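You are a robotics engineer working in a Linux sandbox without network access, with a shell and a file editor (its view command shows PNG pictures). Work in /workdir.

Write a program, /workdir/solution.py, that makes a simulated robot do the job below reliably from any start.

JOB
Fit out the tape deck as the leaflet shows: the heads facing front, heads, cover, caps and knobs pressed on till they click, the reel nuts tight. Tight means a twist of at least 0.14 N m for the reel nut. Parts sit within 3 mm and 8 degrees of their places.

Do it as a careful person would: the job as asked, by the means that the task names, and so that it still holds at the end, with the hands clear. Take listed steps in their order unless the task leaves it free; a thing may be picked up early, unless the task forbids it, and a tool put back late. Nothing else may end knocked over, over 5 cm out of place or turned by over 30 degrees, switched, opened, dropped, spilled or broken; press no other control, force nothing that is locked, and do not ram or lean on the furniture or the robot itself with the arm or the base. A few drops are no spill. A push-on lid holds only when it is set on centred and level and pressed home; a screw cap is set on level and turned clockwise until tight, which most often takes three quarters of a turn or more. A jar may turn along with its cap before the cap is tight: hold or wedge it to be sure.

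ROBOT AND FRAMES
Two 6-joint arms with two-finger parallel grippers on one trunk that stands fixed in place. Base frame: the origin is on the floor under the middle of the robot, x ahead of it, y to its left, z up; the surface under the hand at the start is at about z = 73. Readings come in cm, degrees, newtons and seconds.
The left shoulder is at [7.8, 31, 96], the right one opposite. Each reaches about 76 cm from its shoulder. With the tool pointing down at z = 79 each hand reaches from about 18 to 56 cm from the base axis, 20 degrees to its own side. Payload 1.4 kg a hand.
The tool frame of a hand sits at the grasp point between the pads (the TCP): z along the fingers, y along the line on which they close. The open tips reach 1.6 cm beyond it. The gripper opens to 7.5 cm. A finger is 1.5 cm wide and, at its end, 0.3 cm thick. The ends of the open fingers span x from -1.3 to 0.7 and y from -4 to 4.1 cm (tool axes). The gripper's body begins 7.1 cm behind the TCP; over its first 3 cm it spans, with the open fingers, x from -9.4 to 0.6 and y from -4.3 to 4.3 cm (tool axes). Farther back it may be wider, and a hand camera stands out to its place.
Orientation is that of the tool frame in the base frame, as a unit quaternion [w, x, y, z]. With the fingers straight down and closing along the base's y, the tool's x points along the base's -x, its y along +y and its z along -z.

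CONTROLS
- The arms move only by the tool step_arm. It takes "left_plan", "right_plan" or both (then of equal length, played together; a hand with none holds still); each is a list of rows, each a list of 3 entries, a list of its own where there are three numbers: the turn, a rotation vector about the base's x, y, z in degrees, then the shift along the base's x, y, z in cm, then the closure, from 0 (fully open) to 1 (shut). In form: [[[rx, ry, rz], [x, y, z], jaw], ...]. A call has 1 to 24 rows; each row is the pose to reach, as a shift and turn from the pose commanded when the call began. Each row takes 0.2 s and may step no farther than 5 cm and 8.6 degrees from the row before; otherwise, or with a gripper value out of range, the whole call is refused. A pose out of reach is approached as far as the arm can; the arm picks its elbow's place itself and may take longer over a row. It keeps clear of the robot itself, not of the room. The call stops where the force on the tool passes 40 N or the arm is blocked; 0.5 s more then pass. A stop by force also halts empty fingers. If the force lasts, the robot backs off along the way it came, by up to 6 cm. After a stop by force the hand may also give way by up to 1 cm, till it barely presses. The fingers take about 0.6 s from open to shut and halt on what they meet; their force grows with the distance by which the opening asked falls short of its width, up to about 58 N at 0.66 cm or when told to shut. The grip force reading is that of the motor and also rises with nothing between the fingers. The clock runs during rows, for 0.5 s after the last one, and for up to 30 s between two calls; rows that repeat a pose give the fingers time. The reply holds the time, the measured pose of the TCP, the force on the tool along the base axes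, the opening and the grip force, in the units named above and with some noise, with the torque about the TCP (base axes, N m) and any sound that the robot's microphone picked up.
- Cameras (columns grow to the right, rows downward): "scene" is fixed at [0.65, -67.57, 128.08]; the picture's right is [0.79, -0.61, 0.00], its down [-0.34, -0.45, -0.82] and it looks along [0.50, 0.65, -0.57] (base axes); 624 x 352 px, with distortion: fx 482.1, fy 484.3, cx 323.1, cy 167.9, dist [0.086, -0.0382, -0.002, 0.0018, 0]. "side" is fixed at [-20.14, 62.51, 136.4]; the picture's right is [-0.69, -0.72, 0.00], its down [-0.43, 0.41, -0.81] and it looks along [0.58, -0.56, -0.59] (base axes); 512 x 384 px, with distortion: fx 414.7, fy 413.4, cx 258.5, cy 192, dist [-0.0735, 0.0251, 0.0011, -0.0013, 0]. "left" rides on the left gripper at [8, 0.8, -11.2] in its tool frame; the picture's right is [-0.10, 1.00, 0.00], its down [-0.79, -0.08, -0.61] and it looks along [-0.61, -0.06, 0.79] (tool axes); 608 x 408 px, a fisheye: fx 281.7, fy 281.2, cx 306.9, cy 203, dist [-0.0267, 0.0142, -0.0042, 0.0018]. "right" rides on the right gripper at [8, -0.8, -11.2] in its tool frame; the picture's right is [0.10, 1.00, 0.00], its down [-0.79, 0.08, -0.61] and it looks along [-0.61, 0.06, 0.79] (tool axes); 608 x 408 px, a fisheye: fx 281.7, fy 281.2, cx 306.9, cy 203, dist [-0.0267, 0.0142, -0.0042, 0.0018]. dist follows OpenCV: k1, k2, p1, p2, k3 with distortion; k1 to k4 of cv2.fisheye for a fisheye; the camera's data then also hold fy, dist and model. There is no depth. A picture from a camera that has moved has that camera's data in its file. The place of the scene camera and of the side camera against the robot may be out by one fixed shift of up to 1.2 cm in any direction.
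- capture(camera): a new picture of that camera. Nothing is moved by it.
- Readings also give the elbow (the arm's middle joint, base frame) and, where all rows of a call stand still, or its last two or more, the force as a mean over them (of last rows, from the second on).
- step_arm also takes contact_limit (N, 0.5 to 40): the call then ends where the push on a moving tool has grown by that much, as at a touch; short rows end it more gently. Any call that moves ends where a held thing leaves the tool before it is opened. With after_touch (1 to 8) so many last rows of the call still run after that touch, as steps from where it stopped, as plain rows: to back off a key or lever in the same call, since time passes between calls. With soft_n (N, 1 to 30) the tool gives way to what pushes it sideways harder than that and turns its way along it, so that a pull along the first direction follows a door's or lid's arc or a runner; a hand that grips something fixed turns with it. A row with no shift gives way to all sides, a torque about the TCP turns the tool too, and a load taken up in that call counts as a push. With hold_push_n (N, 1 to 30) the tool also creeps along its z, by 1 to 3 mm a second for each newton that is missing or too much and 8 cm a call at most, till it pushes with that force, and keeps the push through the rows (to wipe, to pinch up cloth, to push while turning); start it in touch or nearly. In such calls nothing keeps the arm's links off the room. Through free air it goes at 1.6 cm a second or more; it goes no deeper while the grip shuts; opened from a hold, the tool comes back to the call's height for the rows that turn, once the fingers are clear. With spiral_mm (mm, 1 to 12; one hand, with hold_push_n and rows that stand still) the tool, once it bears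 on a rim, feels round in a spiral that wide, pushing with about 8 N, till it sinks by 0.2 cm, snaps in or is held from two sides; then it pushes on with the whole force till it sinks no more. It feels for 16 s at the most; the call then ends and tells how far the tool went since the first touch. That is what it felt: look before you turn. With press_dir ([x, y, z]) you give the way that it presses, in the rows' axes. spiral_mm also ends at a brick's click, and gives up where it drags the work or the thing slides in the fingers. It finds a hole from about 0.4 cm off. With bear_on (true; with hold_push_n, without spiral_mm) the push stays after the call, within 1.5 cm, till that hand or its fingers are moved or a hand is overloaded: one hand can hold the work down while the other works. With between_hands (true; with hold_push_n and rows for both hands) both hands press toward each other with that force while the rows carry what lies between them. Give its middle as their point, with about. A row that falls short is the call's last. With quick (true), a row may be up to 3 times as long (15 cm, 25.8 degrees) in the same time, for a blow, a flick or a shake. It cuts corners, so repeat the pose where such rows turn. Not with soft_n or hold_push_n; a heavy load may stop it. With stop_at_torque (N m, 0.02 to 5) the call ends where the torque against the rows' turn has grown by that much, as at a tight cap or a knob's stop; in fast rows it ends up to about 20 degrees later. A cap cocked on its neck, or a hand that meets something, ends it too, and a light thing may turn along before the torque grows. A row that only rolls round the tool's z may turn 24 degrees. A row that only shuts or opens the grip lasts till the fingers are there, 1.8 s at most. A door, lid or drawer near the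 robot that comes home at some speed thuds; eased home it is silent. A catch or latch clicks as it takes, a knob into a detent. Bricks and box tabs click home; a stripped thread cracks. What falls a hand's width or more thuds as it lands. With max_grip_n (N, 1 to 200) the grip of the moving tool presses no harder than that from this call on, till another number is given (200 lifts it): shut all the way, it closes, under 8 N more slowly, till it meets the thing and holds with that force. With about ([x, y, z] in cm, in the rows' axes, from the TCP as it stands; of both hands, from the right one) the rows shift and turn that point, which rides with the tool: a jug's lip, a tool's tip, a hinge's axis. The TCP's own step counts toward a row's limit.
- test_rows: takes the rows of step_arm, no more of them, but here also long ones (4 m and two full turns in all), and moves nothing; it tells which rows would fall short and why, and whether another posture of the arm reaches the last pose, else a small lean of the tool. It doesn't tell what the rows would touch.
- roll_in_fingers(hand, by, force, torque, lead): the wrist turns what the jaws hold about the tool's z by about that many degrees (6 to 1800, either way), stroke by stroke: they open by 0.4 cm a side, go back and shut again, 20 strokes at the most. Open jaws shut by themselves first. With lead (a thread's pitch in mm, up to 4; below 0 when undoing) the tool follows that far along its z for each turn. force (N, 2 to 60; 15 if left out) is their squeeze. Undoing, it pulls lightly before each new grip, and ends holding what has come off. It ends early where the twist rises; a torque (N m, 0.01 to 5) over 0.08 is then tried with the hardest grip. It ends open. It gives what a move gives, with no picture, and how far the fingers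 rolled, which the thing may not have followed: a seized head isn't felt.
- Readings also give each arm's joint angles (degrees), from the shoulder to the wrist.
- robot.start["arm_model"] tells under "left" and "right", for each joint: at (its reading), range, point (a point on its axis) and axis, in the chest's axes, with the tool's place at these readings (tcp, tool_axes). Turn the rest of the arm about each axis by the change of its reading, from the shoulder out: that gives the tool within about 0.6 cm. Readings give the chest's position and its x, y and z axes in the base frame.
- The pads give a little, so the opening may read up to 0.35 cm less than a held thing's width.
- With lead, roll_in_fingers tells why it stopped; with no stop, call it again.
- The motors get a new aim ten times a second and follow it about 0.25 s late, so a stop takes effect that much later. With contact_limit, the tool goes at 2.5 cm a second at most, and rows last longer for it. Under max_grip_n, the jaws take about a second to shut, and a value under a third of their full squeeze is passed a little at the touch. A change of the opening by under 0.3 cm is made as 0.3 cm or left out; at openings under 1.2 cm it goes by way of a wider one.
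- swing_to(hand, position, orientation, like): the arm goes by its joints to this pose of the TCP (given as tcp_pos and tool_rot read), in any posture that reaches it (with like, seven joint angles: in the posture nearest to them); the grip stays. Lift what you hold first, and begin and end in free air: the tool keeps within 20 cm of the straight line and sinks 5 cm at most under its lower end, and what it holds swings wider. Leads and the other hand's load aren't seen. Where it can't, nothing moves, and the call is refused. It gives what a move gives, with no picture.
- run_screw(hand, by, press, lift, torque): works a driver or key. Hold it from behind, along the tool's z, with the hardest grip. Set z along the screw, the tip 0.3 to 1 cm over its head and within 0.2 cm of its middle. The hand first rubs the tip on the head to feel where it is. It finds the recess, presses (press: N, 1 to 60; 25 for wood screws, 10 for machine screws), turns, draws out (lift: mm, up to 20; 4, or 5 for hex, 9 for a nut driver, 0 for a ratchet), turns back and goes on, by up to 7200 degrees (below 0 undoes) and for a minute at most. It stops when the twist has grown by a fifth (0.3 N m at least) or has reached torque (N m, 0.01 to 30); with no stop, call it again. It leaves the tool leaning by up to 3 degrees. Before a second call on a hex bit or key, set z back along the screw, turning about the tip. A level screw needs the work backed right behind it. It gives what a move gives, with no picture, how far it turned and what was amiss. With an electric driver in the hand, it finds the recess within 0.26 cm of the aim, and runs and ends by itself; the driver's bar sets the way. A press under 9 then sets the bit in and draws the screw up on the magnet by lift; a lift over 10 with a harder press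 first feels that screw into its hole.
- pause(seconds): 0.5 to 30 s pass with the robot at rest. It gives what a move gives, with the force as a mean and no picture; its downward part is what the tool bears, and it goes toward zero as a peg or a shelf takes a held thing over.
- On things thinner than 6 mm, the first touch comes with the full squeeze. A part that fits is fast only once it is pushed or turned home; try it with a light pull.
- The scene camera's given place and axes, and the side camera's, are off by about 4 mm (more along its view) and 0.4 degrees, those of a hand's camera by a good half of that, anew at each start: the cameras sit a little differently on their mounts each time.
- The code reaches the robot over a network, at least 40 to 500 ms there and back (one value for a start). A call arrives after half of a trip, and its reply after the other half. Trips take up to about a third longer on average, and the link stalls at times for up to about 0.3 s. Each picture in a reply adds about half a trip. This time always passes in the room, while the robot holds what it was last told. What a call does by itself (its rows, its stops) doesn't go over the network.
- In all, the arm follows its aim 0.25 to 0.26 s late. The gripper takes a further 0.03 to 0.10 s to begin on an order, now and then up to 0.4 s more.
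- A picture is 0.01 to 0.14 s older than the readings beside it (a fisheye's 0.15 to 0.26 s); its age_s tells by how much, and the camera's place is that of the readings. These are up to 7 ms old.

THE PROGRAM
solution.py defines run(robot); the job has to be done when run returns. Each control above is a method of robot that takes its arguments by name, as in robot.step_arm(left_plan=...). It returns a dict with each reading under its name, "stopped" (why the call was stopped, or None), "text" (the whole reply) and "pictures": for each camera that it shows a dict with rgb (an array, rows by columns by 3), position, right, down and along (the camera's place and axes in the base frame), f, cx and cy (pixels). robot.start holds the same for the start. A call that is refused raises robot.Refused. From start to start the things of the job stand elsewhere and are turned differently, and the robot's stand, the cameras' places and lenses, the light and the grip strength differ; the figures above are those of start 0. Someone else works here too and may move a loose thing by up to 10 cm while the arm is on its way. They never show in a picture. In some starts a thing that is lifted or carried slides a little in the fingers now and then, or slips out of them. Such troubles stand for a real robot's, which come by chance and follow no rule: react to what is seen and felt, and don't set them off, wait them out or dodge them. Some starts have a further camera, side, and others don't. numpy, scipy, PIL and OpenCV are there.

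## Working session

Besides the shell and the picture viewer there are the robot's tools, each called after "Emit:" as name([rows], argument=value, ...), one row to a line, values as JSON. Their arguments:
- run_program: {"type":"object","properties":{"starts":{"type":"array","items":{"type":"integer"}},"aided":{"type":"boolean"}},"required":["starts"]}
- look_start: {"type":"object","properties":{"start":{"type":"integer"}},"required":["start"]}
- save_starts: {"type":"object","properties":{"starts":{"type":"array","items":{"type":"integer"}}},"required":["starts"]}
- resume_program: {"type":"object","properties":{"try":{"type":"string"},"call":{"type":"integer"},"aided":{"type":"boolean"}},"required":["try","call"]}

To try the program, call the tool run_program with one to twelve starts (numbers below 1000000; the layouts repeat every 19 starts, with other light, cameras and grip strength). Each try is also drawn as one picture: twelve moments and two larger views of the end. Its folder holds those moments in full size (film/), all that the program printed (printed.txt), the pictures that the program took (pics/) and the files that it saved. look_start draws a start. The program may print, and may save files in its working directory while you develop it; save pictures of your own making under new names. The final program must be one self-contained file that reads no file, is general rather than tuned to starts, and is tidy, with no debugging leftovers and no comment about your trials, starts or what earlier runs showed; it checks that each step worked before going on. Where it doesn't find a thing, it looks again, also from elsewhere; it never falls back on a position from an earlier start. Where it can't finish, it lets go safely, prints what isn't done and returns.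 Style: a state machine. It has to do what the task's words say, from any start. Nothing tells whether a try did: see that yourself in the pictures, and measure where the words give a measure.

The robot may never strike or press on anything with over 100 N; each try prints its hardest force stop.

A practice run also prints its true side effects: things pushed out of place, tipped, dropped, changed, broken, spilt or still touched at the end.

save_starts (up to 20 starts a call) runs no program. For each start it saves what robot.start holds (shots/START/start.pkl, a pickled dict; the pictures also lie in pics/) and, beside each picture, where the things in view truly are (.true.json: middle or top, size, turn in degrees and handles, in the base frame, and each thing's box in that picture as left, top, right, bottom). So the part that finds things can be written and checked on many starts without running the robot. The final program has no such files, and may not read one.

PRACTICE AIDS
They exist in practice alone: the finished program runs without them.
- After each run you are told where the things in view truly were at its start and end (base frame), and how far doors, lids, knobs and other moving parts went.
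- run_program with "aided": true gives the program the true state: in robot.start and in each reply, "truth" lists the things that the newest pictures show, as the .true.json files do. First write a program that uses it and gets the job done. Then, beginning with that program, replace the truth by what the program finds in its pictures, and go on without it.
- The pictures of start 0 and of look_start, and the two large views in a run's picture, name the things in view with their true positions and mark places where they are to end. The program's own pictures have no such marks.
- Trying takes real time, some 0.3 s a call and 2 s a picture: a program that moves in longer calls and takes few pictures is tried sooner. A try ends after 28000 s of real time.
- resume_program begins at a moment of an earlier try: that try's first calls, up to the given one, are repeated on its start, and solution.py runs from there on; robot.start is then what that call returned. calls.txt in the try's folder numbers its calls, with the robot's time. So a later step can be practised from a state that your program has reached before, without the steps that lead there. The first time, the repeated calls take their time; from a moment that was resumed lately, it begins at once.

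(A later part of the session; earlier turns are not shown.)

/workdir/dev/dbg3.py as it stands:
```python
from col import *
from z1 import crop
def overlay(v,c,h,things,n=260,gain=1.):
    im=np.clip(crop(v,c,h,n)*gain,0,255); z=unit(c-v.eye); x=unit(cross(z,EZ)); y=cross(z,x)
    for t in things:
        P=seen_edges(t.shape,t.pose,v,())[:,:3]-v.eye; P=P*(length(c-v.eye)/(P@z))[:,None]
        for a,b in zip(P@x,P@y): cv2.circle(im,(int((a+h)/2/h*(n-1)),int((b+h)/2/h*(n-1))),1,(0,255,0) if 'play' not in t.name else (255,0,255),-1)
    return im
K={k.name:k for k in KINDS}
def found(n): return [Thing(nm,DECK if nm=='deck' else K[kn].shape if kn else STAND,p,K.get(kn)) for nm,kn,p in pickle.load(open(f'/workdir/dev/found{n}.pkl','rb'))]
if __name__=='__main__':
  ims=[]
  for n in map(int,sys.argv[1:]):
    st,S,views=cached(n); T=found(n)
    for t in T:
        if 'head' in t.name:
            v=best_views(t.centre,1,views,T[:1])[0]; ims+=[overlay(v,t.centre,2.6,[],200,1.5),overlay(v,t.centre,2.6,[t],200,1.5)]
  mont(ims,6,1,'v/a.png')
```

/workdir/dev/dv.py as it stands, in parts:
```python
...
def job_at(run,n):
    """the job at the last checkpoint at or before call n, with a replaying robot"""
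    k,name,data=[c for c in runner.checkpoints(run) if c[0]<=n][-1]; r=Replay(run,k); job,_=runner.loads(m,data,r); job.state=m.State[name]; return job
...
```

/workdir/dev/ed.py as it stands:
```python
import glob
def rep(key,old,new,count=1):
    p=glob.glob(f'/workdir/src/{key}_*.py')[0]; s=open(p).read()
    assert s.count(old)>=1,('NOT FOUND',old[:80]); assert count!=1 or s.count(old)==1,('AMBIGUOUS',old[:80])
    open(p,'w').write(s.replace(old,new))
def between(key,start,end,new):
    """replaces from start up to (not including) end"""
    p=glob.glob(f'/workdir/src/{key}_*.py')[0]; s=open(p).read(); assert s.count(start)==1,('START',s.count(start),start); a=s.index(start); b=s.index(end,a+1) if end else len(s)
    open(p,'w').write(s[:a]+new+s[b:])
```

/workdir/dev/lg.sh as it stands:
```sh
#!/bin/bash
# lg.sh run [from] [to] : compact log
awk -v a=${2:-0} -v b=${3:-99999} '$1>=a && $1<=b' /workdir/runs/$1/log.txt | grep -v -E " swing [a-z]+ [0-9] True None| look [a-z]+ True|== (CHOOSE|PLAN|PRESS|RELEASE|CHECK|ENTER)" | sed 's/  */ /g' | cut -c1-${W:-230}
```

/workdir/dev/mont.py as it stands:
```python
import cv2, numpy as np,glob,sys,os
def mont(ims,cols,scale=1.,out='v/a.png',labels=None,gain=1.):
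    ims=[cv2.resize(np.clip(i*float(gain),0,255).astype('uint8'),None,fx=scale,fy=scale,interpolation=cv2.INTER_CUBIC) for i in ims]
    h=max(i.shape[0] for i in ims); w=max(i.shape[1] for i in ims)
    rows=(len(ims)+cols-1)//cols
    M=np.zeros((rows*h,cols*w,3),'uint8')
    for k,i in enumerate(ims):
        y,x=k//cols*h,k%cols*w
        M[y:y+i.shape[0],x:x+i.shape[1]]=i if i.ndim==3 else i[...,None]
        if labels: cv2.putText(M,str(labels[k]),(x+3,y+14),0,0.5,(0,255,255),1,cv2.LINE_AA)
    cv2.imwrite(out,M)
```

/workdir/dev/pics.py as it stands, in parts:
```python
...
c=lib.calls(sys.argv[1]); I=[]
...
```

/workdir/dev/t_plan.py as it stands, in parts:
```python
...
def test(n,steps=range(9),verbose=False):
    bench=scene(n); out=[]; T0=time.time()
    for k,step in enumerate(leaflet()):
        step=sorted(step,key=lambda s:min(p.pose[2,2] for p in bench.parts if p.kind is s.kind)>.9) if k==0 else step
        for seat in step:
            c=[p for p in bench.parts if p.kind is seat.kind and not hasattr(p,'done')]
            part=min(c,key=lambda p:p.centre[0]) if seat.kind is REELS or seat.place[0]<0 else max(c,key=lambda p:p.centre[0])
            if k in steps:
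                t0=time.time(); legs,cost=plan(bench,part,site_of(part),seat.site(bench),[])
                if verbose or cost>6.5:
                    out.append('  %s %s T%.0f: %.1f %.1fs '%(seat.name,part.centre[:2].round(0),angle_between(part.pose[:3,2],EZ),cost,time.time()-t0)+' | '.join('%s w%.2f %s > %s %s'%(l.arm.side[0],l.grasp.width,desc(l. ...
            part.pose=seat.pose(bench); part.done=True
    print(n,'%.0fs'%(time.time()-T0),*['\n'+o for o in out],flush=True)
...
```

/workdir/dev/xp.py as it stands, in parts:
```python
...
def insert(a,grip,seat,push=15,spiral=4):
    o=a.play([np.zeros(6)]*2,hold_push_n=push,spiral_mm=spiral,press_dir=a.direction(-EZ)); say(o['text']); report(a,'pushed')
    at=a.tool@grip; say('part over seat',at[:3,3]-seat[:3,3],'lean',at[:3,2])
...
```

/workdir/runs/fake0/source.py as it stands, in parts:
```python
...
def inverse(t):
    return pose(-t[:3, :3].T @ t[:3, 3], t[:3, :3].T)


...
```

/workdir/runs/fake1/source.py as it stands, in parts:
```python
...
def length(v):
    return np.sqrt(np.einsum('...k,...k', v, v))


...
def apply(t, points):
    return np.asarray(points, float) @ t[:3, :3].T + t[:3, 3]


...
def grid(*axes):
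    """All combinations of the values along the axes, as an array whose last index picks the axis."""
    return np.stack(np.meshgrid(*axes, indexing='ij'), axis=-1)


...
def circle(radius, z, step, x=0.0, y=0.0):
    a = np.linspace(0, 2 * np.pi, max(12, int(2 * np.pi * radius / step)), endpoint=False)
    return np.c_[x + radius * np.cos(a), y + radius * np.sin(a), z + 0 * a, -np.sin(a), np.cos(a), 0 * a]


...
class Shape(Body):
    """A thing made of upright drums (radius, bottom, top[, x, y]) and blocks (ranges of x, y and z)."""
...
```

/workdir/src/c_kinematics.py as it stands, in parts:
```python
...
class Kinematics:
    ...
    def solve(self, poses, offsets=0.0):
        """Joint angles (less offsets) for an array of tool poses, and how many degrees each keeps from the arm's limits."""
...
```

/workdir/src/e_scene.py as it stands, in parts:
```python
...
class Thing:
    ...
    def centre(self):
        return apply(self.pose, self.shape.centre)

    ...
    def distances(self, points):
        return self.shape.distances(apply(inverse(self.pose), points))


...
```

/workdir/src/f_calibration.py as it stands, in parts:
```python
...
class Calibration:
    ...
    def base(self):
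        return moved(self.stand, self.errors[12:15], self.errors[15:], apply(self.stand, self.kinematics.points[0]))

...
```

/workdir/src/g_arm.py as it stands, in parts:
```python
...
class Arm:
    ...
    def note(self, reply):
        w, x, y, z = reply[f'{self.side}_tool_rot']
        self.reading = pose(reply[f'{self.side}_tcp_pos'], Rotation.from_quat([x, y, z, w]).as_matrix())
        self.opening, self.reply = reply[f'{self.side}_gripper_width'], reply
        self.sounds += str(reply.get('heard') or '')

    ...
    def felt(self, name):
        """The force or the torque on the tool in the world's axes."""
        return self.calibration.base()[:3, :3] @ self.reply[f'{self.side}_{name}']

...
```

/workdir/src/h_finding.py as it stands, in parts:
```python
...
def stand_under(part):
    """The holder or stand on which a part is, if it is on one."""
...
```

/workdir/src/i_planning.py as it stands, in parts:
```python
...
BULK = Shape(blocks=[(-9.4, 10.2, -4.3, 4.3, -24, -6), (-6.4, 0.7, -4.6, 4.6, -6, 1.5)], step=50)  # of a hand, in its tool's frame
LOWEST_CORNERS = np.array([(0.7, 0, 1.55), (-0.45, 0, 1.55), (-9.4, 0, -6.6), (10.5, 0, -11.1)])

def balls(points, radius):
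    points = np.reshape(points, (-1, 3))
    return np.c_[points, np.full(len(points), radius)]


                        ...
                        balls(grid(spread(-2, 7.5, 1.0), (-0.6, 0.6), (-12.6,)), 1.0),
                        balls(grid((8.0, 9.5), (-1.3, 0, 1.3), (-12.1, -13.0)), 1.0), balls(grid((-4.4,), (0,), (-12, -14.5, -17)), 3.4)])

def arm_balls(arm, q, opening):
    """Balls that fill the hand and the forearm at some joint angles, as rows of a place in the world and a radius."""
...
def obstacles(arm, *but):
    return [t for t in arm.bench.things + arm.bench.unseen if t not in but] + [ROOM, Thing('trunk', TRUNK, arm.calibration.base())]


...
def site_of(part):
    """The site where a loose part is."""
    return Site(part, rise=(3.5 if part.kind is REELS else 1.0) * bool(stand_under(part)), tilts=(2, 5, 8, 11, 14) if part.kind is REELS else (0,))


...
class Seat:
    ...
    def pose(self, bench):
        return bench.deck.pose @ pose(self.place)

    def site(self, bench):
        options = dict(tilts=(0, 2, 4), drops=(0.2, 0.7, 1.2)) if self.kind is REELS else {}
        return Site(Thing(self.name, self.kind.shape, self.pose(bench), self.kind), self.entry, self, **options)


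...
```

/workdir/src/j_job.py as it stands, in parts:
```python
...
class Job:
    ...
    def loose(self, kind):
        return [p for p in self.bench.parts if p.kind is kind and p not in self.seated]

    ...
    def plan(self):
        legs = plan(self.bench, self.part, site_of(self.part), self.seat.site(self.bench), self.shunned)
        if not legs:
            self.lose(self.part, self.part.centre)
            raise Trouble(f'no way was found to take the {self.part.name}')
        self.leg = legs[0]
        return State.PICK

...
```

```bash
cd /workdir; sed -n 816,925p runs/017_start159/log.txt | sed 's/  */ /g' | cut -c1-200; cat dev/pics.py; python dev/pics.py 017_start159 698 728 
```

```text
 696 == PLAN left reel table t 970.90
 696 plan reel table 8.20 ((left 5.40 h107 t40 c4.8 [-27. 9.] h60 t40 c0.0 ))
 696 == PICK left reel table t 970.90
 697 swing left 3 True None [-.22 -.02 .52]
 698 look left True [50 64] [55 59] [.04 .04 .14]
 698 track [-.04 .01 -.07] [.00 .00 .00] 1.00
 700 down [.70 .44 .31] [.30 -6.9 2.2] None
 702 !! TROUBLE Trouble('the fingers did not get hold of the reel table')
 702 == RECOVER left reel table t 988.10
 703 == FIND left reel table t 989.20
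 704 swing left 3 True None [-.27 .09 .40]
 705 look left True [108 108] [49 49] [.03 -.08 .01]
 706 swing left 1 True None [.05 -.03 -.52]
 707 look left True [92 117] [13 23] [-.04 -.06 -.05]
 707 found ((reel table [-25.9 9.1 .80] 1.30 0))
 707 doubtful ()
 707 == CHOOSE left reel table t 999.80
 707 == PLAN left reel table t 999.80
 707 plan reel table 6.70 ((left 5.40 h28 t40 c2.3 [-26. 9.] h60 t40 c0.0 ))
 707 == PICK left reel table t 999.80
 708 swing left 3 True None [-.02 -.09 .30]
 709 look left True [30 30] [97 107] [.07 -.19 .07]
 709 track [-.13 .03 -.01] [.00 .00 .00] 1.30
 711 down [.16 .19 .43] [1.7 3.4 6.6] None
 714 shut 5.00 5.40 [-.02 .51 .25]
 715 pitched 0.05 0.00 [.00 .00 .00]
 715 grip [.00 .00 .00] 0.00 [.00]
 716 == ENTER left reel table t 1018.50
 717 swing left 3 True None [-.01 -.07 .24]
 718 look left True [32 32] [186 194] [.01 .01 .06]
 718 grip [-.00 .00 .29] 0.10 [.58]
 720 hover [-.01 -.03 4.7] [-.03 -.01 -.07]
 721 peck [.08 .18 3.7] 4.40 [-4.2 -8.0 .92] 
 721 == PRESS left reel table t 1024.70
 722 lowered [.07 .19 .18] [.99 -.25 2.0] 
 722 == RELEASE left reel table t 1026.30
 724 == CHECK left reel table t 1028.60
 725 look left True [31 31] [166 189] [.00 -.01 .01]
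 725 height [.00 -.01 -.06] [-.29 .38 .00] 1.32
 725 == CHOOSE left reel table t 1028.60
 725 == PLAN right reel table t 1028.60
 725 plan reel table 5.90 ((right 5.40 h133 t40 c2.4 [26. 12.] h105 t40 c0.0 ))
 725 == PICK right reel table t 1028.60
 726 swing left 1 True None [.03 .19 .13]
 727 swing right 1 True None [-.18 -.04 .05]
 728 look right True [20 21] [44 57] [-.10 -.08 .06]
 728 track [-.12 .04 -.01] [.00 .00 .00] 1.02
 730 down [-.06 .04 .15] [-2.3 -6.7 2.1] None
 733 shut 5.28 5.40 [.01 .18 .06]
 734 pitched 0.05 0.00 [.00 .00 .00]
 734 grip [.00 .00 .00] 0.00 [.00]
 735 == ENTER right reel table t 1048.80
 736 swing right 3 True None [-.17 .02 .63]
 737 look right True [51 53] [110 119] [-.06 .05 .06]
 737 grip [.01 .00 .08] 0.61 [.59]
 739 hover [.04 -.02 4.8] [-.14 -.20 -.03]
 740 peck [.02 .09 3.6] 4.40 [.34 -4.7 1.2] 
 740 == PRESS right reel table t 1055.20
 741 lowered [.03 .11 -.09] [-.10 .36 2.6] 
 741 == RELEASE right reel table t 1056.80
 743 == CHECK right reel table t 1059.10
 744 look right True [42 42] [82 110] [-.03 -.01 -.02]
 744 height [-.02 -.00 -.04] [-.04 .22 .00] 1.41
 744 == CHOOSE right reel table t 1059.10
 744 == PLAN full reel t 1059.10
 744 plan reel 6.10 ((left 1.20 h70 t8 c0.6 [-36. 8.] h15 t2 c0.3 ))
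 744 == PICK full reel t 1059.10
 745 swing right 3 True None [.01 -.19 .30]
 746 swing left 1 True None [-.04 -.28 .18]
 747 look left True [202 202] [13 13] [.09 -.09 -.02]
 747 track [.92 -.74 .00] [.00 .00 .00] 0.41
 747 GONE reel [-35.5 8.0 3.8]
 747 == FIND full reel t 1070.00
 748 swing left 1 True None [.19 -.00 .17]
 749 look left True [207 217] [10 10] [.10 -.02 .00]
 750 swing left 1 True None [-.24 -.10 -.24]
 751 look left True [185 205] [33 33] [-.04 -.04 -.03]
 751 found ()
 751 doubtful ((reel [-33.7 4.9 3.8] 0.66 0))
"""pics.py run calls... : montage of captures into v/a.png"""
import sys; sys.path.insert(0,'/workdir/dev')
import lib,numpy as np,cv2
c=lib.calls(sys.argv[1]); I=[]
for n in sys.argv[2:]:
    n=int(n); im=np.asarray(lib.unpack(c[n][2])['pictures'][c[n][1]['camera']]['rgb'])[...,::-1].copy(); cv2.putText(im,str(n),(5,25),0,.8,(255,255,255),2); I.append(im)
w=2 if len(I)<=4 else 3
while len(I)%w: I.append(0*I[0])
cv2.imwrite('/workdir/v/a.png',np.vstack([np.hstack(I[k:k+w]) for k in range(0,len(I),w)]))
```

View /workdir/runs/017_start159/film.png

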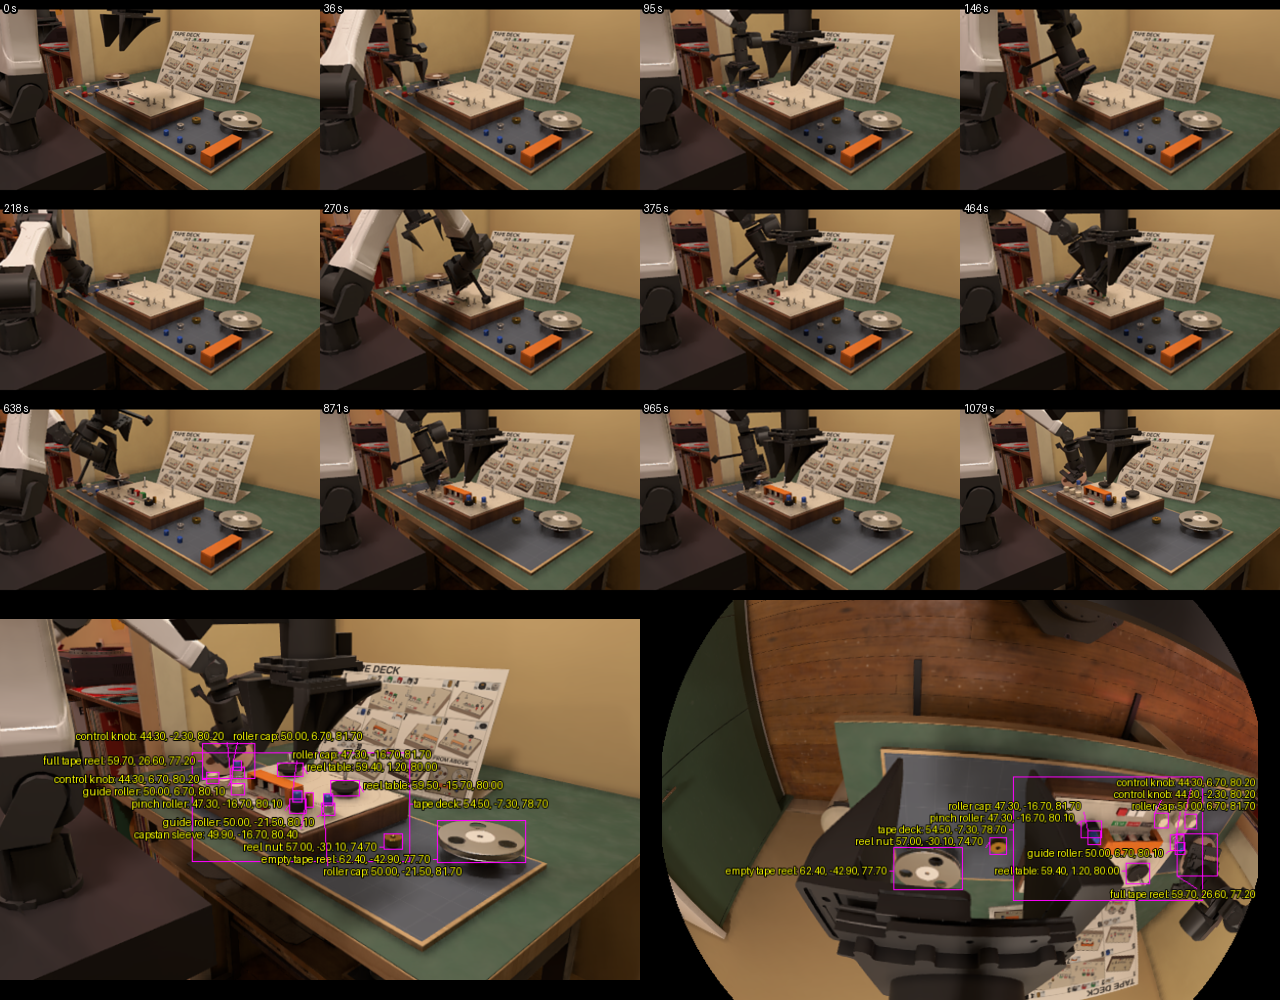

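```bash
cd /workdir; cat > /tmp/t.py <<'E'
import sys; sys.path.insert(0,'/workdir/dev')
from dv import *
run='017_start159'
for n0,ns in ((698,(699,700)),(709,(710,711,712,713,714))):
    job=job_at(run,n0); arm=job.bench.arms[0]; c=job.robot.c
    reel=min(job.loose(REELS),key=lambda p:p.centre[0])
    for n in ns:
        arm.note(c[n][2]); t=arm.tool; q=arm.calibration.kinematics.solve(arm.reading)[0][0]
        B=arm_balls(arm,q,arm.opening); d=reel.distances(B[:,:3])-B[:,3]; k=d.argmin()
        print(n,'lens',apply(t,arm.calibration.mount[:3,3])-reel.pose[:3,3],'gap %.2f'%d[k],apply(inverse(t),B[k,:3]),arm.felt('ft_force'),arm.opening)
        S=apply(inverse(t)@reel.pose,np.vstack([circle(r,1.2,.3)[:,:3] for r in (6.3,6,5.5,5)])); dd=length(S-(8.5,.8,-12)); print('    nearest reel point to camera, tool frame',S[dd.argmin()])
E
python /tmp/t.py; python dev/pics.py 017_start159 698 709 715 718
```

```text
699 lens [ 12.42 -13.37   3.52] gap -0.09 [-0.13  4.3  -1.28] [-1.   -6.53  1.75] 6.96
    nearest reel point to camera, tool frame [ 1.45  6.16 -2.61]
700 lens [ 12.66 -12.27   2.3 ] gap -0.11 [-0.15  4.29 -1.29] [ 0.29 -6.85  2.15] 6.96
    nearest reel point to camera, tool frame [ 1.36  6.47 -4.1 ]
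710 lens [-2.51 -4.62  3.97] gap 1.03 [ 0.56  3.51 -1.95] [  0.95 -10.54   1.29] 6.96
    nearest reel point to camera, tool frame [10.55  0.69 -9.65]
711 lens [-3.08 -4.56  2.65] gap 0.11 [ 0.56  3.55 -2.59] [1.71 3.44 6.58] 6.96
    nearest reel point to camera, tool frame [  9.75   0.73 -10.69]
712 lens [-3.15 -4.57  2.5 ] gap 0.11 [ 0.56  3.58 -3.24] [ 2.94 -8.53  9.04] 6.96
    nearest reel point to camera, tool frame [  9.6    0.71 -10.78]
713 lens [-3.18 -4.52  2.48] gap 0.04 [ 0.56  3.58 -3.24] [ 2.58 -4.57 11.32] 6.96
    nearest reel point to camera, tool frame [  9.58   0.66 -10.79]
714 lens [-3.33 -4.19  2.34] gap 0.00 [ 0.55  2.61 -3.25] [ 2.07  1.76 10.45] 5.0
    nearest reel point to camera, tool frame [  9.4    0.73 -10.82]
```

View /workdir/v/a.png

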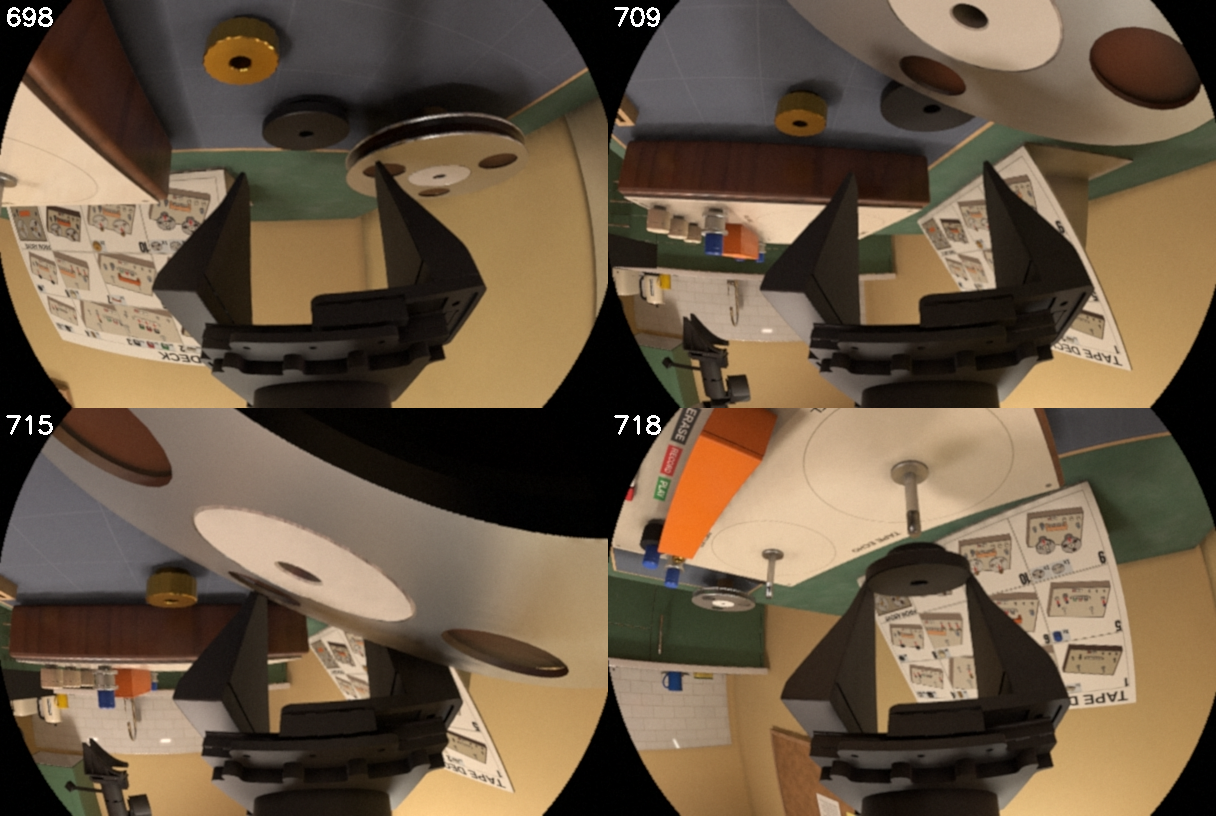

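```bash
cd /workdir; (timeout 280 python dev/t_plan.py 'range(9)' 0 1 2 3 4 5 6 7 8 9 > /tmp/a0.txt 2>&1 & timeout 280 python dev/t_plan.py 'range(9)' 10 11 12 13 14 15 16 17 18 > /tmp/b0.txt 2>&1; wait); cat /tmp/a0.txt /tmp/b0.txt | tail -5; grep -n "legs,cost=plan" dev/t_plan.py
```

```text
                           ~~~~^^^^^^^^^^^^^^^^^^^^^^^^^^^^^^^^^^^^^^^^^^^
  File "/workdir/dev/t_plan.py", line 30, in test
    t0=time.time(); legs,cost=plan(bench,part,site_of(part),seat.site(bench),[])
                    ^^^^^^^^^
ValueError: not enough values to unpack (expected 2, got 1)
30:                t0=time.time(); legs,cost=plan(bench,part,site_of(part),seat.site(bench),[])
```

```bash
cd /workdir; python - <<'E'
p='dev/t_plan.py'; s=open(p).read()
s=s.replace("legs,cost=plan(bench,part,site_of(part),seat.site(bench),[])","N=[]; plan.__globals__['note']=lambda *a:N.append(a); legs=plan(bench,part,site_of(part),seat.site(bench),[]); cost=N[-1][2]")
s=s.replace("if verbose or cost>6.5:","if verbose or cost>5.5:")
open(p,'w').write(s)
E
export OMP_NUM_THREADS=1 OPENBLAS_NUM_THREADS=1; (timeout 280 python dev/t_plan.py 'range(9)' 0 1 2 3 4 5 6 7 8 9 > /tmp/a0.txt 2>&1 & timeout 280 python dev/t_plan.py 'range(9)' 10 11 12 13 14 15 16 17 18 > /tmp/b0.txt 2>&1; wait); cat /tmp/a0.txt /tmp/b0.txt | cut -c1-200
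python - <<'E'
import sys; sys.path.insert(0,'dev')
from ed import *
rep('i','''balls(grid((8.0, 9.5), (-1.3, 0, 1.3), (-12.1, -13.0)), 1.0), balls''','''balls(grid((8.0, 9.2), (-1.4, 0, 1.4), (-11.1, -12.1, -13.0)), 1.0), balls''')
rep('i','''LOWEST_CORNERS = np''','''REEL_ROOM = Shape([(6.6, -0.3, 1.7)], step=50)  # what is left to a reel on its stand, which tips at a touch
LOWEST_CORNERS = np''')
rep('i','''    return [t for t in arm.bench.things + arm.bench.unseen if t not in but] + [ROOM, Thing('trunk', TRUNK, arm.calibration.base())]
''','''    things = [t for t in arm.bench.things + arm.bench.unseen if t not in but]
    things = [Thing('reel', REEL_ROOM, t.pose) if t.kind is REELS and stand_under(t) else t for t in things]
    return things + [ROOM, Thing('trunk', TRUNK, arm.calibration.base())]
''')
E
(timeout 280 python dev/t_plan.py 'range(9)' 0 1 2 3 4 5 6 7 8 9 > /tmp/a1.txt 2>&1 & timeout 280 python dev/t_plan.py 'range(9)' 10 11 12 13 14 15 16 17 18 > /tmp/b1.txt 2>&1; wait); echo ======; diff <(cat /tmp/a0.txt /tmp/b0.txt | sed 's/[0-9.]*s //') <(cat /tmp/a1.txt /tmp/b1.txt| sed 's/[0-9.]*s //') | grep '^>' | cut -c1-200
```

```text
0 12s 
  record head [-25. -10.] T90: 12.1 6.0s l w2.61 h145 t0 c1.1 > h120 t0 c0.0 [14. -9.] | r w1.97 h-150 t-40 c0.0 > h180 t50 c0.1  
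  head cover [40. -7.] T0: 6.0 0.5s r w3.18 h90 t-0 c0.0 > h180 t-0 c0.0 [32. -6.] | r w3.18 h-0 t20 c0.0 > h180 t20 c0.0  
  full reel [-35.   8.] T0: 6.5 0.6s l w1.20 h74 t8 c0.1 > h25 t2 c0.4 
1 7s 
  head cover [40. -8.] T0: 8.5 0.4s r w3.18 h91 t30 c0.0 > h150 t30 c0.0 [3. 1.] | l w3.18 h150 t10 c0.5 > h-0 t10 c0.0  
  full reel [-35.   8.] T0: 6.1 0.6s l w1.20 h72 t8 c0.0 > h30 t2 c0.4 
2 12s 
  erase head [39.  6.] T177: 17.3 3.4s r w1.96 h126 t52 c5.0 > h-150 t-40 c0.0 [ 13. -10.] | r w1.96 h30 t-30 c0.2 > h90 t60 c0.5  
  head cover [40. -7.] T0: 5.8 0.6s r w3.18 h90 t-0 c0.0 > h30 t-0 c0.0 [27. -8.] | l w3.18 h30 t30 c0.0 > h-0 t30 c0.0  
  full reel [-36.   8.] T0: 6.8 0.5s l w1.20 h70 t8 c0.5 > h25 t2 c0.2 
3 5s 
  full reel [-35.   8.] T0: 6.7 1.6s l w1.20 h115 t8 c0.6 > h10 t2 c0.2  
  empty reel [35.  8.] T0: 5.6 1.1s r w1.20 h101 t5 c0.2 > h145 t2 c0.4 
4 14s 
  head cover [40. -8.] T0: 6.9 0.5s r w3.18 h90 t10 c0.0 > h-0 t10 c0.0 [28. -7.] | r w3.18 h-180 t40 c0.0 > h180 t40 c0.0  
  left reel table [-26.  12.] T0: 7.0 8.9s l w5.40 h48 t40 c2.4 > h75 t40 c0.0 
5 19s 
  right reel table [26. 10.] T0: 6.0 5.7s r w5.40 h132 t30 c2.2 > h105 t30 c0.0  
  full reel [-35.   8.] T0: 6.8 1.5s l w1.20 h73 t11 c0.2 > h15 t2 c0.3 
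6 6s 
  head cover [40. -8.] T0: 6.0 0.5s r w3.18 h90 t-0 c0.0 > h30 t-0 c0.0 [28. -7.] | l w3.18 h30 t30 c0.0 > h-0 t30 c0.0  
  full reel [-36.   8.] T0: 7.2 0.6s l w1.20 h70 t8 c0.5 > h25 t2 c0.4  
  empty reel [35.  8.] T0: 5.7 0.6s r w1.20 h139 t5 c0.2 > h170 t2 c0.3 
7 25s 
  record head [-28. -14.] T91: 11.0 4.0s r w1.97 h123 t39 c0.3 > h30 t40 c0.0 [ 14. -11.] | r w1.97 h30 t-40 c0.0 > h-180 t50 c0.1  
  play head [-34. -11.] T0: 5.7 0.1s l w1.96 h90 t40 c0.1 > h90 t40 c0.5  
  left guide roller [-37. -18.] T90: 6.4 0.2s l w2.34 h91 t-30 c0.2 > h90 t60 c0.0  
  left reel table [-27.   9.] T0: 8.2 11.0s l w5.40 h103 t40 c4.9 > h60 t40 c0.0  
  right reel table [26. 12.] T0: 6.0 4.9s r w5.40 h137 t40 c2.3 > h105 t40 c0.0  
  full reel [-35.   8.] T0: 6.0 2.3s l w1.20 h114 t5 c0.6 > h5 t-0 c0.4  
  empty reel [35.  8.] T0: 5.6 0.8s r w1.20 h109 t5 c0.2 > h155 t2 c0.3 
8 22s 
  erase head [-22. -11.] T0: 6.2 0.1s l w1.97 h-0 t-10 c0.1 > h91 t-10 c0.3  
  play head [-34. -11.] T0: 5.9 0.1s l w1.97 h-0 t10 c0.0 > h91 t10 c0.0  
  full reel [-35.   8.] T0: 7.7 0.6s l w1.20 h72 t8 c0.1 > h1 t4 c0.6  
  empty reel [35.  8.] T0: 7.1 2.6s l w1.20 h73 t11 c0.1 > h21 t4 c0.3 
9 11s 
  erase head [-25. -11.] T90: 16.7 4.3s l w1.97 h6 t40 c0.5 > h120 t40 c0.1 [-14.   1.] | l w2.61 h30 t40 c0.0 > h90 t40 c0.0 [-13.   2.] | l w1.97 h180 t-40 c0.1 > h-0 t50 c0.1  
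  play head [-34. -11.] T0: 5.7 0.1s l w1.96 h89 t40 c0.1 > h90 t40 c0.4  
  full reel [-36.   8.] T0: 5.7 2.8s l w1.20 h75 t8 c0.3 > h15 t2 c0.3  
  empty reel [35.  8.] T1: 5.7 1.6s r w1.20 h104 t5 c0.4 > h145 t2 c0.4 
10 8s 
  head cover [40. -7.] T0: 5.8 0.5s r w3.18 h90 t10 c0.0 > h-0 t10 c0.0 [27. -8.] | r w3.18 h-180 t10 c0.0 > h180 t10 c0.0  
  full reel [-35.   8.] T0: 7.2 1.5s l w1.20 h74 t11 c0.5 > h15 t2 c0.3  
  empty reel [35.  8.] T0: 5.6 0.5s r w1.20 h121 t5 c0.0 > h165 t2 c0.4 
11 14s 
  play head [-34.  -8.] T90: 10.3 3.5s l w2.61 h77 t10 c0.2 > h120 t10 c0.3 [ 14. -11.] | r w1.97 h30 t-30 c0.5 > h180 t60 c0.1  
  head cover [40. -7.] T0: 6.2 0.4s r w3.18 h90 t10 c0.0 > h60 t10 c0.0 [32. -6.] | l w3.18 h60 t40 c0.0 > h-0 t40 c0.0  
  full reel [-35.   8.] T0: 5.9 0.6s l w1.20 h76 t5 c0.1 > h30 t2 c0.4 
12 14s 
  play head [-35. -12.] T90: 11.0 3.5s l w1.97 h91 t-10 c1.0 > h30 t-10 c0.0 [  2. -11.] | r w1.97 h-150 t-30 c0.5 > h86 t60 c0.1  
  head cover [40. -7.] T0: 5.8 0.7s r w3.18 h90 t-0 c0.0 > h120 t-0 c0.0 [ 9. -1.] | l w3.18 h-60 t10 c0.0 > h86 t10 c0.0  
  full reel [-35.   8.] T0: 9.0 1.7s r w1.20 h127 t14 c0.5 > h166 t2 c0.4  
  empty reel [35.  8.] T0: 10.5 1.3s r w1.20 h50 t14 c0.7 > h-164 t4 c0.8 
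13 7s 
  record head [-26. -11.] T90: 11.0 2.9s l w2.61 h137 t0 c0.8 > h120 t0 c0.0 [ 14. -11.] | r w1.97 h30 t-40 c0.0 > h180 t50 c0.1  
  head cover [40. -7.] T0: 6.4 0.3s r w3.18 h90 t20 c0.0 > h150 t20 c0.1 [3. 1.] | l w3.18 h150 t10 c0.0 > h-0 t10 c0.0  
  full reel [-35.   8.] T0: 6.6 0.3s l w1.20 h71 t8 c0.1 > h25 t2 c0.4 
14 9s 
  record head [-29. -12.] T90: 10.7 3.9s l w2.61 h72 t10 c0.5 > h120 t10 c0.0 [14. -9.] | r w1.97 h-150 t-40 c0.0 > h180 t50 c0.1  
  head cover [40. -7.] T0: 6.0 0.5s r w3.18 h90 t-0 c0.0 > h-150 t-0 c0.0 [28. -7.] | r w3.18 h30 t20 c0.0 > h180 t20 c0.0  
  full reel [-35.   8.] T0: 6.6 0.6s l w1.20 h73 t8 c0.1 > h25 t2 c0.5 
15 5s 
  head cover [40. -7.] T0: 6.1 0.6s r w3.18 h90 t10 c0.0 > h60 t10 c0.0 [27. -8.] | l w3.18 h60 t30 c0.0 > h0 t30 c0.0  
  full reel [-36.   8.] T0: 5.6 0.8s l w1.20 h81 t5 c0.1 > h35 t2 c0.4 
16 12s 
  erase head [-24.  -9.] T90: 20.1 7.1s l w2.61 h168 t30 c0.2 > h-0 t30 c0.4 [-14.   1.] | l w2.61 h180 t-40 c0.0 > h30 t50 c0.5 [-4.  2.] | l w1.96 h-60 t-30 c0.2 > h90 t60 c0.5  
  full reel [-35.   8.] T0: 6.4 1.7s l w1.20 h70 t8 c0.8 > h15 t2 c0.3 
17 21s 
  erase head [32.  5.] T90: inf 3.7s  
  record head [-25. -11.] T90: 17.3 4.5s l w2.61 h55 t50 c0.0 > h-150 t-40 c0.1 [-25. -13.] | l w2.61 h30 t10 c0.0 > h120 t10 c0.0 [-24. -12.] | l w1.97 h-150 t-40 c0.2 > h-0 t50 c0.1  
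  play head [-34. -10.] T0: 6.5 0.1s l w1.97 h178 t40 c0.3 > h-0 t40 c0.4  
  head cover [40. -7.] T0: 8.8 0.5s r w3.18 h90 t10 c0.0 > h-0 t10 c0.0 [ 27. -11.] | r w3.18 h-180 t50 c0.0 > h180 t50 c0.4  
  left reel table [-26.  11.] T0: 8.6 6.2s l w5.40 h92 t40 c4.7 > h75 t40 c0.0 
18 7s 
  play head [-32.  -9.] T92: 10.4 2.6s l w1.97 h165 t12 c0.9 > h30 t10 c0.0 [14. -9.] | r w1.97 h-150 t-30 c0.5 > h180 t60 c0.1  
  left guide roller [-40. -17.] T90: 7.2 0.4s l w2.34 h95 t-30 c0.9 > h15 t60 c0.0  
  full reel [-36.   8.] T0: 5.9 0.4s l w1.20 h70 t5 c0.1 > h30 t2 c0.4 
======
>   record head [-25. -10.] T90: 16.5 l w2.61 h145 t0 c1.1 > h120 t0 c0.0 [14. -9.] | r w1.97 h-150 t-40 c0.0 > h180 t50 c3.7  
>   erase head [39.  6.] T177: inf  
>   right reel table [27. 13.] T0: 5.6 r w5.40 h133 t30 c2.7 > h120 t30 c0.0  
>   left reel table [-26.  12.] T0: inf 
>   right reel table [26. 10.] T0: inf  
>   record head [-28. -14.] T91: 15.5 r w1.97 h123 t39 c0.3 > h30 t40 c0.0 [ 14. -11.] | r w1.97 h30 t-40 c0.1 > h-180 t50 c3.7  
>   left reel table [-27.   9.] T0: inf  
>   right reel table [26. 12.] T0: inf  
>   play head [-34.  -8.] T90: 10.2 l w2.61 h77 t10 c0.2 > h-30 t10 c0.3 [14. -9.] | r w1.97 h-120 t-40 c0.0 > h180 t50 c0.1  
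>   play head [-35. -12.] T90: 11.7 l w1.97 h91 t-10 c1.0 > h30 t-10 c0.0 [  2. -11.] | r w1.97 h-150 t-30 c0.2 > h86 t60 c0.7  
>   full reel [-35.   8.] T0: 9.0 r w1.20 h127 t14 c0.5 > h166 t2 c0.2  
>   record head [-26. -11.] T90: 15.2 l w2.61 h137 t-10 c0.7 > h-60 t-10 c0.0 [14. -9.] | r w1.97 h-150 t-40 c0.0 > h180 t50 c3.8  
>   record head [-29. -12.] T90: 15.1 l w2.61 h72 t10 c0.5 > h120 t10 c0.0 [14. -9.] | r w1.97 h-150 t-40 c0.0 > h180 t50 c3.8  
>   erase head [-24.  -9.] T90: 16.4 l w2.61 h-12 t30 c0.7 > h60 t30 c0.0 [-5.  1.] | r w1.97 h150 t40 c0.0 > h150 t40 c0.0 [ 35. -12.] | r w1.97 h-30 t-40 c0.1 > h180 t50 c0.9  
>   right reel table [25. 12.] T0: 6.1 r w5.40 h72 t40 c1.6 > h105 t40 c0.0  
>   record head [-25. -11.] T90: 19.5 l w2.61 h55 t50 c0.0 > h-150 t-40 c0.1 [-25. -13.] | l w2.61 h30 t10 c0.0 > h120 t10 c0.0 [-24. -12.] | l w1.97 h-150 t-40 c0.0 > h-0 t50 c1.8  
>   play head [-34. -10.] T0: 6.2 l w1.97 h178 t40 c0.0 > h-0 t40 c0.4  
>   head cover [40. -7.] T0: 10.3 r w3.18 h90 t10 c0.0 > h-0 t10 c0.0 [ 27. -11.] | r w3.18 h-0 t-30 c0.0 > h-0 t-30 c0.2  
>   left reel table [-26.  11.] T0: inf 
>   play head [-32.  -9.] T92: 10.5 l w1.97 h165 t12 c0.9 > h60 t10 c0.0 [14. -9.] | r w1.97 h-120 t-40 c0.0 > h180 t50 c0.1  
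```

```bash
cd /workdir; grep -H "plan .* head .*180 t50" runs/01*/log.txt | cut -c1-220 | head -20; grep -H "== CHECK record" runs/01*/log.txt | head -30
```

```text
runs/013_start96/log.txt:  67 plan erase head 19.40 ((left 1.97 h180 t24 c4.9 [-42.   4.] h30 t30 c0.0 [14. -9.]) (right 1.97 h-150 t-40 c0.7 [14. -9.] h180 t50 c4.6 ))
runs/014_start116/log.txt:  34 plan erase head 14.90 ((left 1.97 h41 t-0 c0.7 [-24. -11.] h30 t-0 c0.0 [14. -9.]) (right 1.97 h-150 t-40 c0.7 [14. -9.] h-180 t50 c4.6 ))
runs/014_start116/log.txt:  50 plan erase head 11.00 ((right 1.97 h-150 t-40 c0.8 [14. -9.] h-180 t50 c4.6 ))
runs/016_start133/log.txt:  39 plan record head 12.40 ((left 2.61 h147 t0 c1.4 [-25.  -9.] h120 t0 c0.0 [14. -9.]) (right 1.97 h-150 t-40 c0.0 [14. -9.] h180 t50 c0.1 ))
runs/016_start133/log.txt:  55 plan record head 5.70 ((right 1.97 h-151 t-40 c0.0 [14. -9.] h-180 t50 c0.1 ))
runs/016_start155/log.txt: 144 plan erase head 25.80 ((left 2.61 h127 t40 c5.7 [-39.  14.] h30 t40 c0.1 [ 13. -10.]) (right 1.97 h120 t-0 c0.1 [ 13. -10.] h30 t-0 c0.1 [14. -9.]) (right 1.97 h-150 t-40 c0.7 [14. -9.] h18
runs/017_start159/log.txt:  79 plan record head 11.10 ((right 1.97 h122 t40 c0.7 [-27. -14.] h30 t40 c0.1 [ 14. -11.]) (right 1.97 h30 t-40 c0.1 [ 14. -11.] h180 t50 c0.1 ))
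runs/017_start159/log.txt:  96 plan record head 6.00 ((right 1.97 h30 t-40 c0.1 [ 13. -11.] h180 t50 c0.1 ))
runs/017_start169/log.txt:  38 plan record head 14.20 ((left 2.61 h163 t10 c0.1 [-25. -12.] h0 t10 c0.0 [-22.  -4.]) (left 1.97 h90 t40 c0.0 [-22.  -4.] h30 t40 c0.1 [14. -9.]) (right 1.97 h-150 t-40 c0.0 [14. -9.] h-180
runs/017_start169/log.txt:  54 plan record head 10.10 ((left 1.97 h90 t40 c0.1 [-22.  -4.] h30 t40 c0.1 [14. -9.]) (right 1.97 h-150 t-40 c0.0 [14. -9.] h-180 t50 c0.1 ))
runs/017_start169/log.txt:  69 plan record head 6.20 ((right 1.97 h-150 t-40 c0.0 [15. -9.] h-180 t50 c0.1 ))
runs/017_start169/log.txt: 178 plan record head 7.80 ((right 1.97 h-151 t-40 c0.0 [15. -9.] h180 t50 c0.1 ))
runs/013_start96/log.txt: 140 == CHECK record head t 279.20
runs/014_start113/log.txt: 292 == CHECK record head t 553.90
runs/014_start116/log.txt:  91 == CHECK record head t 168.60
runs/016_start133/log.txt:  77 == CHECK record head t 150.60
runs/016_start134/log.txt:  87 == CHECK record head t 124.50
runs/016_start141/log.txt:  86 == CHECK record head t 122.70
runs/017_start153/log.txt:  71 == CHECK record head t 121.10
runs/017_start159/log.txt: 168 == CHECK record head t 325.60
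runs/017_start169/log.txt: 235 == CHECK record head t 420.40
```

```bash
cd /workdir; W=170 dev/lg.sh 016_start133 55 80; echo; W=170 dev/lg.sh 017_start169 178 240
```

```text
 55 track [.01 .11 -.01] [.00 .00 -.64] 0.94
 55 plan record head 5.70 ((right 1.97 h-151 t-40 c0.0 [14. -9.] h-180 t50 c0.1 ))
 55 == PICK record head t 116.40
 59 track [.03 .02 -.00] [-.00 -.00 .10] 0.85
 61 down [.01 .09 .03] [-1.2 -1.6 4.1] None
 62 shut 1.87 1.97 [.01 .07 -.02]
 63 grip [.04 -.00 -.00] 0.09 [.52]
 66 watcher True
 67 held False [.20 .04 .03] [-.08 -.03 .03] [.46]
 70 start [-.30 -.37 1.00]
 71 swept [.23 .08 .67] [.94 -5.2 .51]
 72 righted [-.09 -.25 .28] [-.62 .66 .36] [1.6 3.0 7.0] 
 73 pressed [-.03 -.26 .04] [-.76 .52 .43] [3.4 -1.7 14.3] 
 74 press 14 [-.07 -.26 -.27] [-.79 .70 .36] [3.7 -.07 11.0] snap None
 78 height [.00 -.00 .05] [.13 -.33 .00] 1.10
 78 plan erase head 3.30 ((left 1.96 h87 t-0 c0.0 [-22. -11.] h90 t-0 c0.5 ))
 78 == PICK erase head t 150.60

 178 track [.27 -.12 -.00] [-.00 .00 -.75] 0.98
 178 plan record head 7.80 ((right 1.97 h-151 t-40 c0.0 [15. -9.] h180 t50 c0.1 ))
 178 == PICK record head t 331.50
 180 track [.00 .01 -.01] [-.00 .00 -.22] 0.95
 183 down [-.04 -.01 .15] [2.9 .03 2.3] None
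 185 shut 1.85 1.97 [.09 -.02 -.05]
 186 pitched 0.21 0.00 [.08 .00 .06]
 186 grip [.12 -.00 .00] -0.16 [.11]
 189 pitched 0.18 0.00 [-.03 .00 .03]
 189 grip [-.00 -.01 -.01] -0.10 [.09]
 192 start [-.26 -.25 1.0]
 193 swept [.06 -.10 .66] [.74 -9.6 .55]
 194 righted [-.18 -.62 .36] [-2.0 1.9 .87] [2.8 5.3 11.1] 
 195 pressed [-.17 -.73 .15] [-2.3 1.9 .71] [7.5 -5.8 16.7] 
 196 pitched 0.14 0.00 [-.02 .00 .03]
 196 grip [-.00 -.00 -.00] -0.13 [.07]
 196 seen at [-.04 -.43 .59] True
 197 held True [-.02 .43 .28] [-.04 .06 .04] [.16]
 199 grip [.00 -.01 .30] -0.05 [.40]
 200 start [-.26 .30 1.0]
 201 swept [.21 -.21 .81] [-3.3 8.0 -.39]
 202 righted [-.05 -.11 .34] [-.10 .57 .33] [2.3 1.1 9.1] 
 203 pressed [.01 -.19 .11] [-.56 .76 .10] [5.4 -5.1 13.5] 
 204 grip [-.00 -.00 .00] -0.01 [.41]
 204 seen at [-.08 .00 .58] True
 205 held True [.06 .01 .07] [-.36 .22 -.08] [.48]
 207 grip [.00 .00 .05] 0.03 [.34]
 209 start [-.28 -.28 1.1]
 210 swept [.12 .39 .64] [1.2 -9.0 2.4]
 211 righted [-.07 -.16 .42] [-.94 1.4 -.00] [4.4 5.1 12.9] 
 212 pressed [-.00 -.25 .12] [-1.3 1.3 -.27] [8.0 -4.2 19.0] 
 213 grip [.00 .00 .01] 0.07 [.43]
 213 seen at [-.04 .00 .60] True
 214 held True [.06 .00 .05] [-.22 .81 -.08] [.44]
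 216 watcher True
 217 held False [.10 .15 .05] [-.42 .19 .03] [.33]
 220 start [-.25 .39 1.1]
 221 swept [-.09 .14 1.0] [-4.1 5.8 .44]
 222 righted [-.30 .01 .58] [-.06 1.4 -.02] [2.9 .28 11.5] 
 223 pressed [-.34 -.07 .37] [-.86 1.7 .16] [6.0 -3.5 17.9] 
 224 held True [-.04 .18 .28] [-.27 .19 .04] [.29]
 226 held False [-.13 -.11 -.03] [.14 -.11 -.04] [.30]
 229 start [-.41 -.32 .91]
 230 swept [.06 .38 .73] [-2.8 6.2 1.2]
 231 righted [-.25 -.18 .30] [-.72 1.3 .41] [4.9 -6.8 8.9] 
 232 pressed [-.19 -.23 -.19] [-.64 .94 .20] [2.7 3.5 13.7] snap
 238 height [-.00 .00 -.02] [.11 .03 -.00] 1.00
 238 plan erase head 3.60 ((left 1.96 h92 t30 c0.1 [-22. -11.] h90 t30 c0.5 ))
 238 == PICK erase head t 428.10
```

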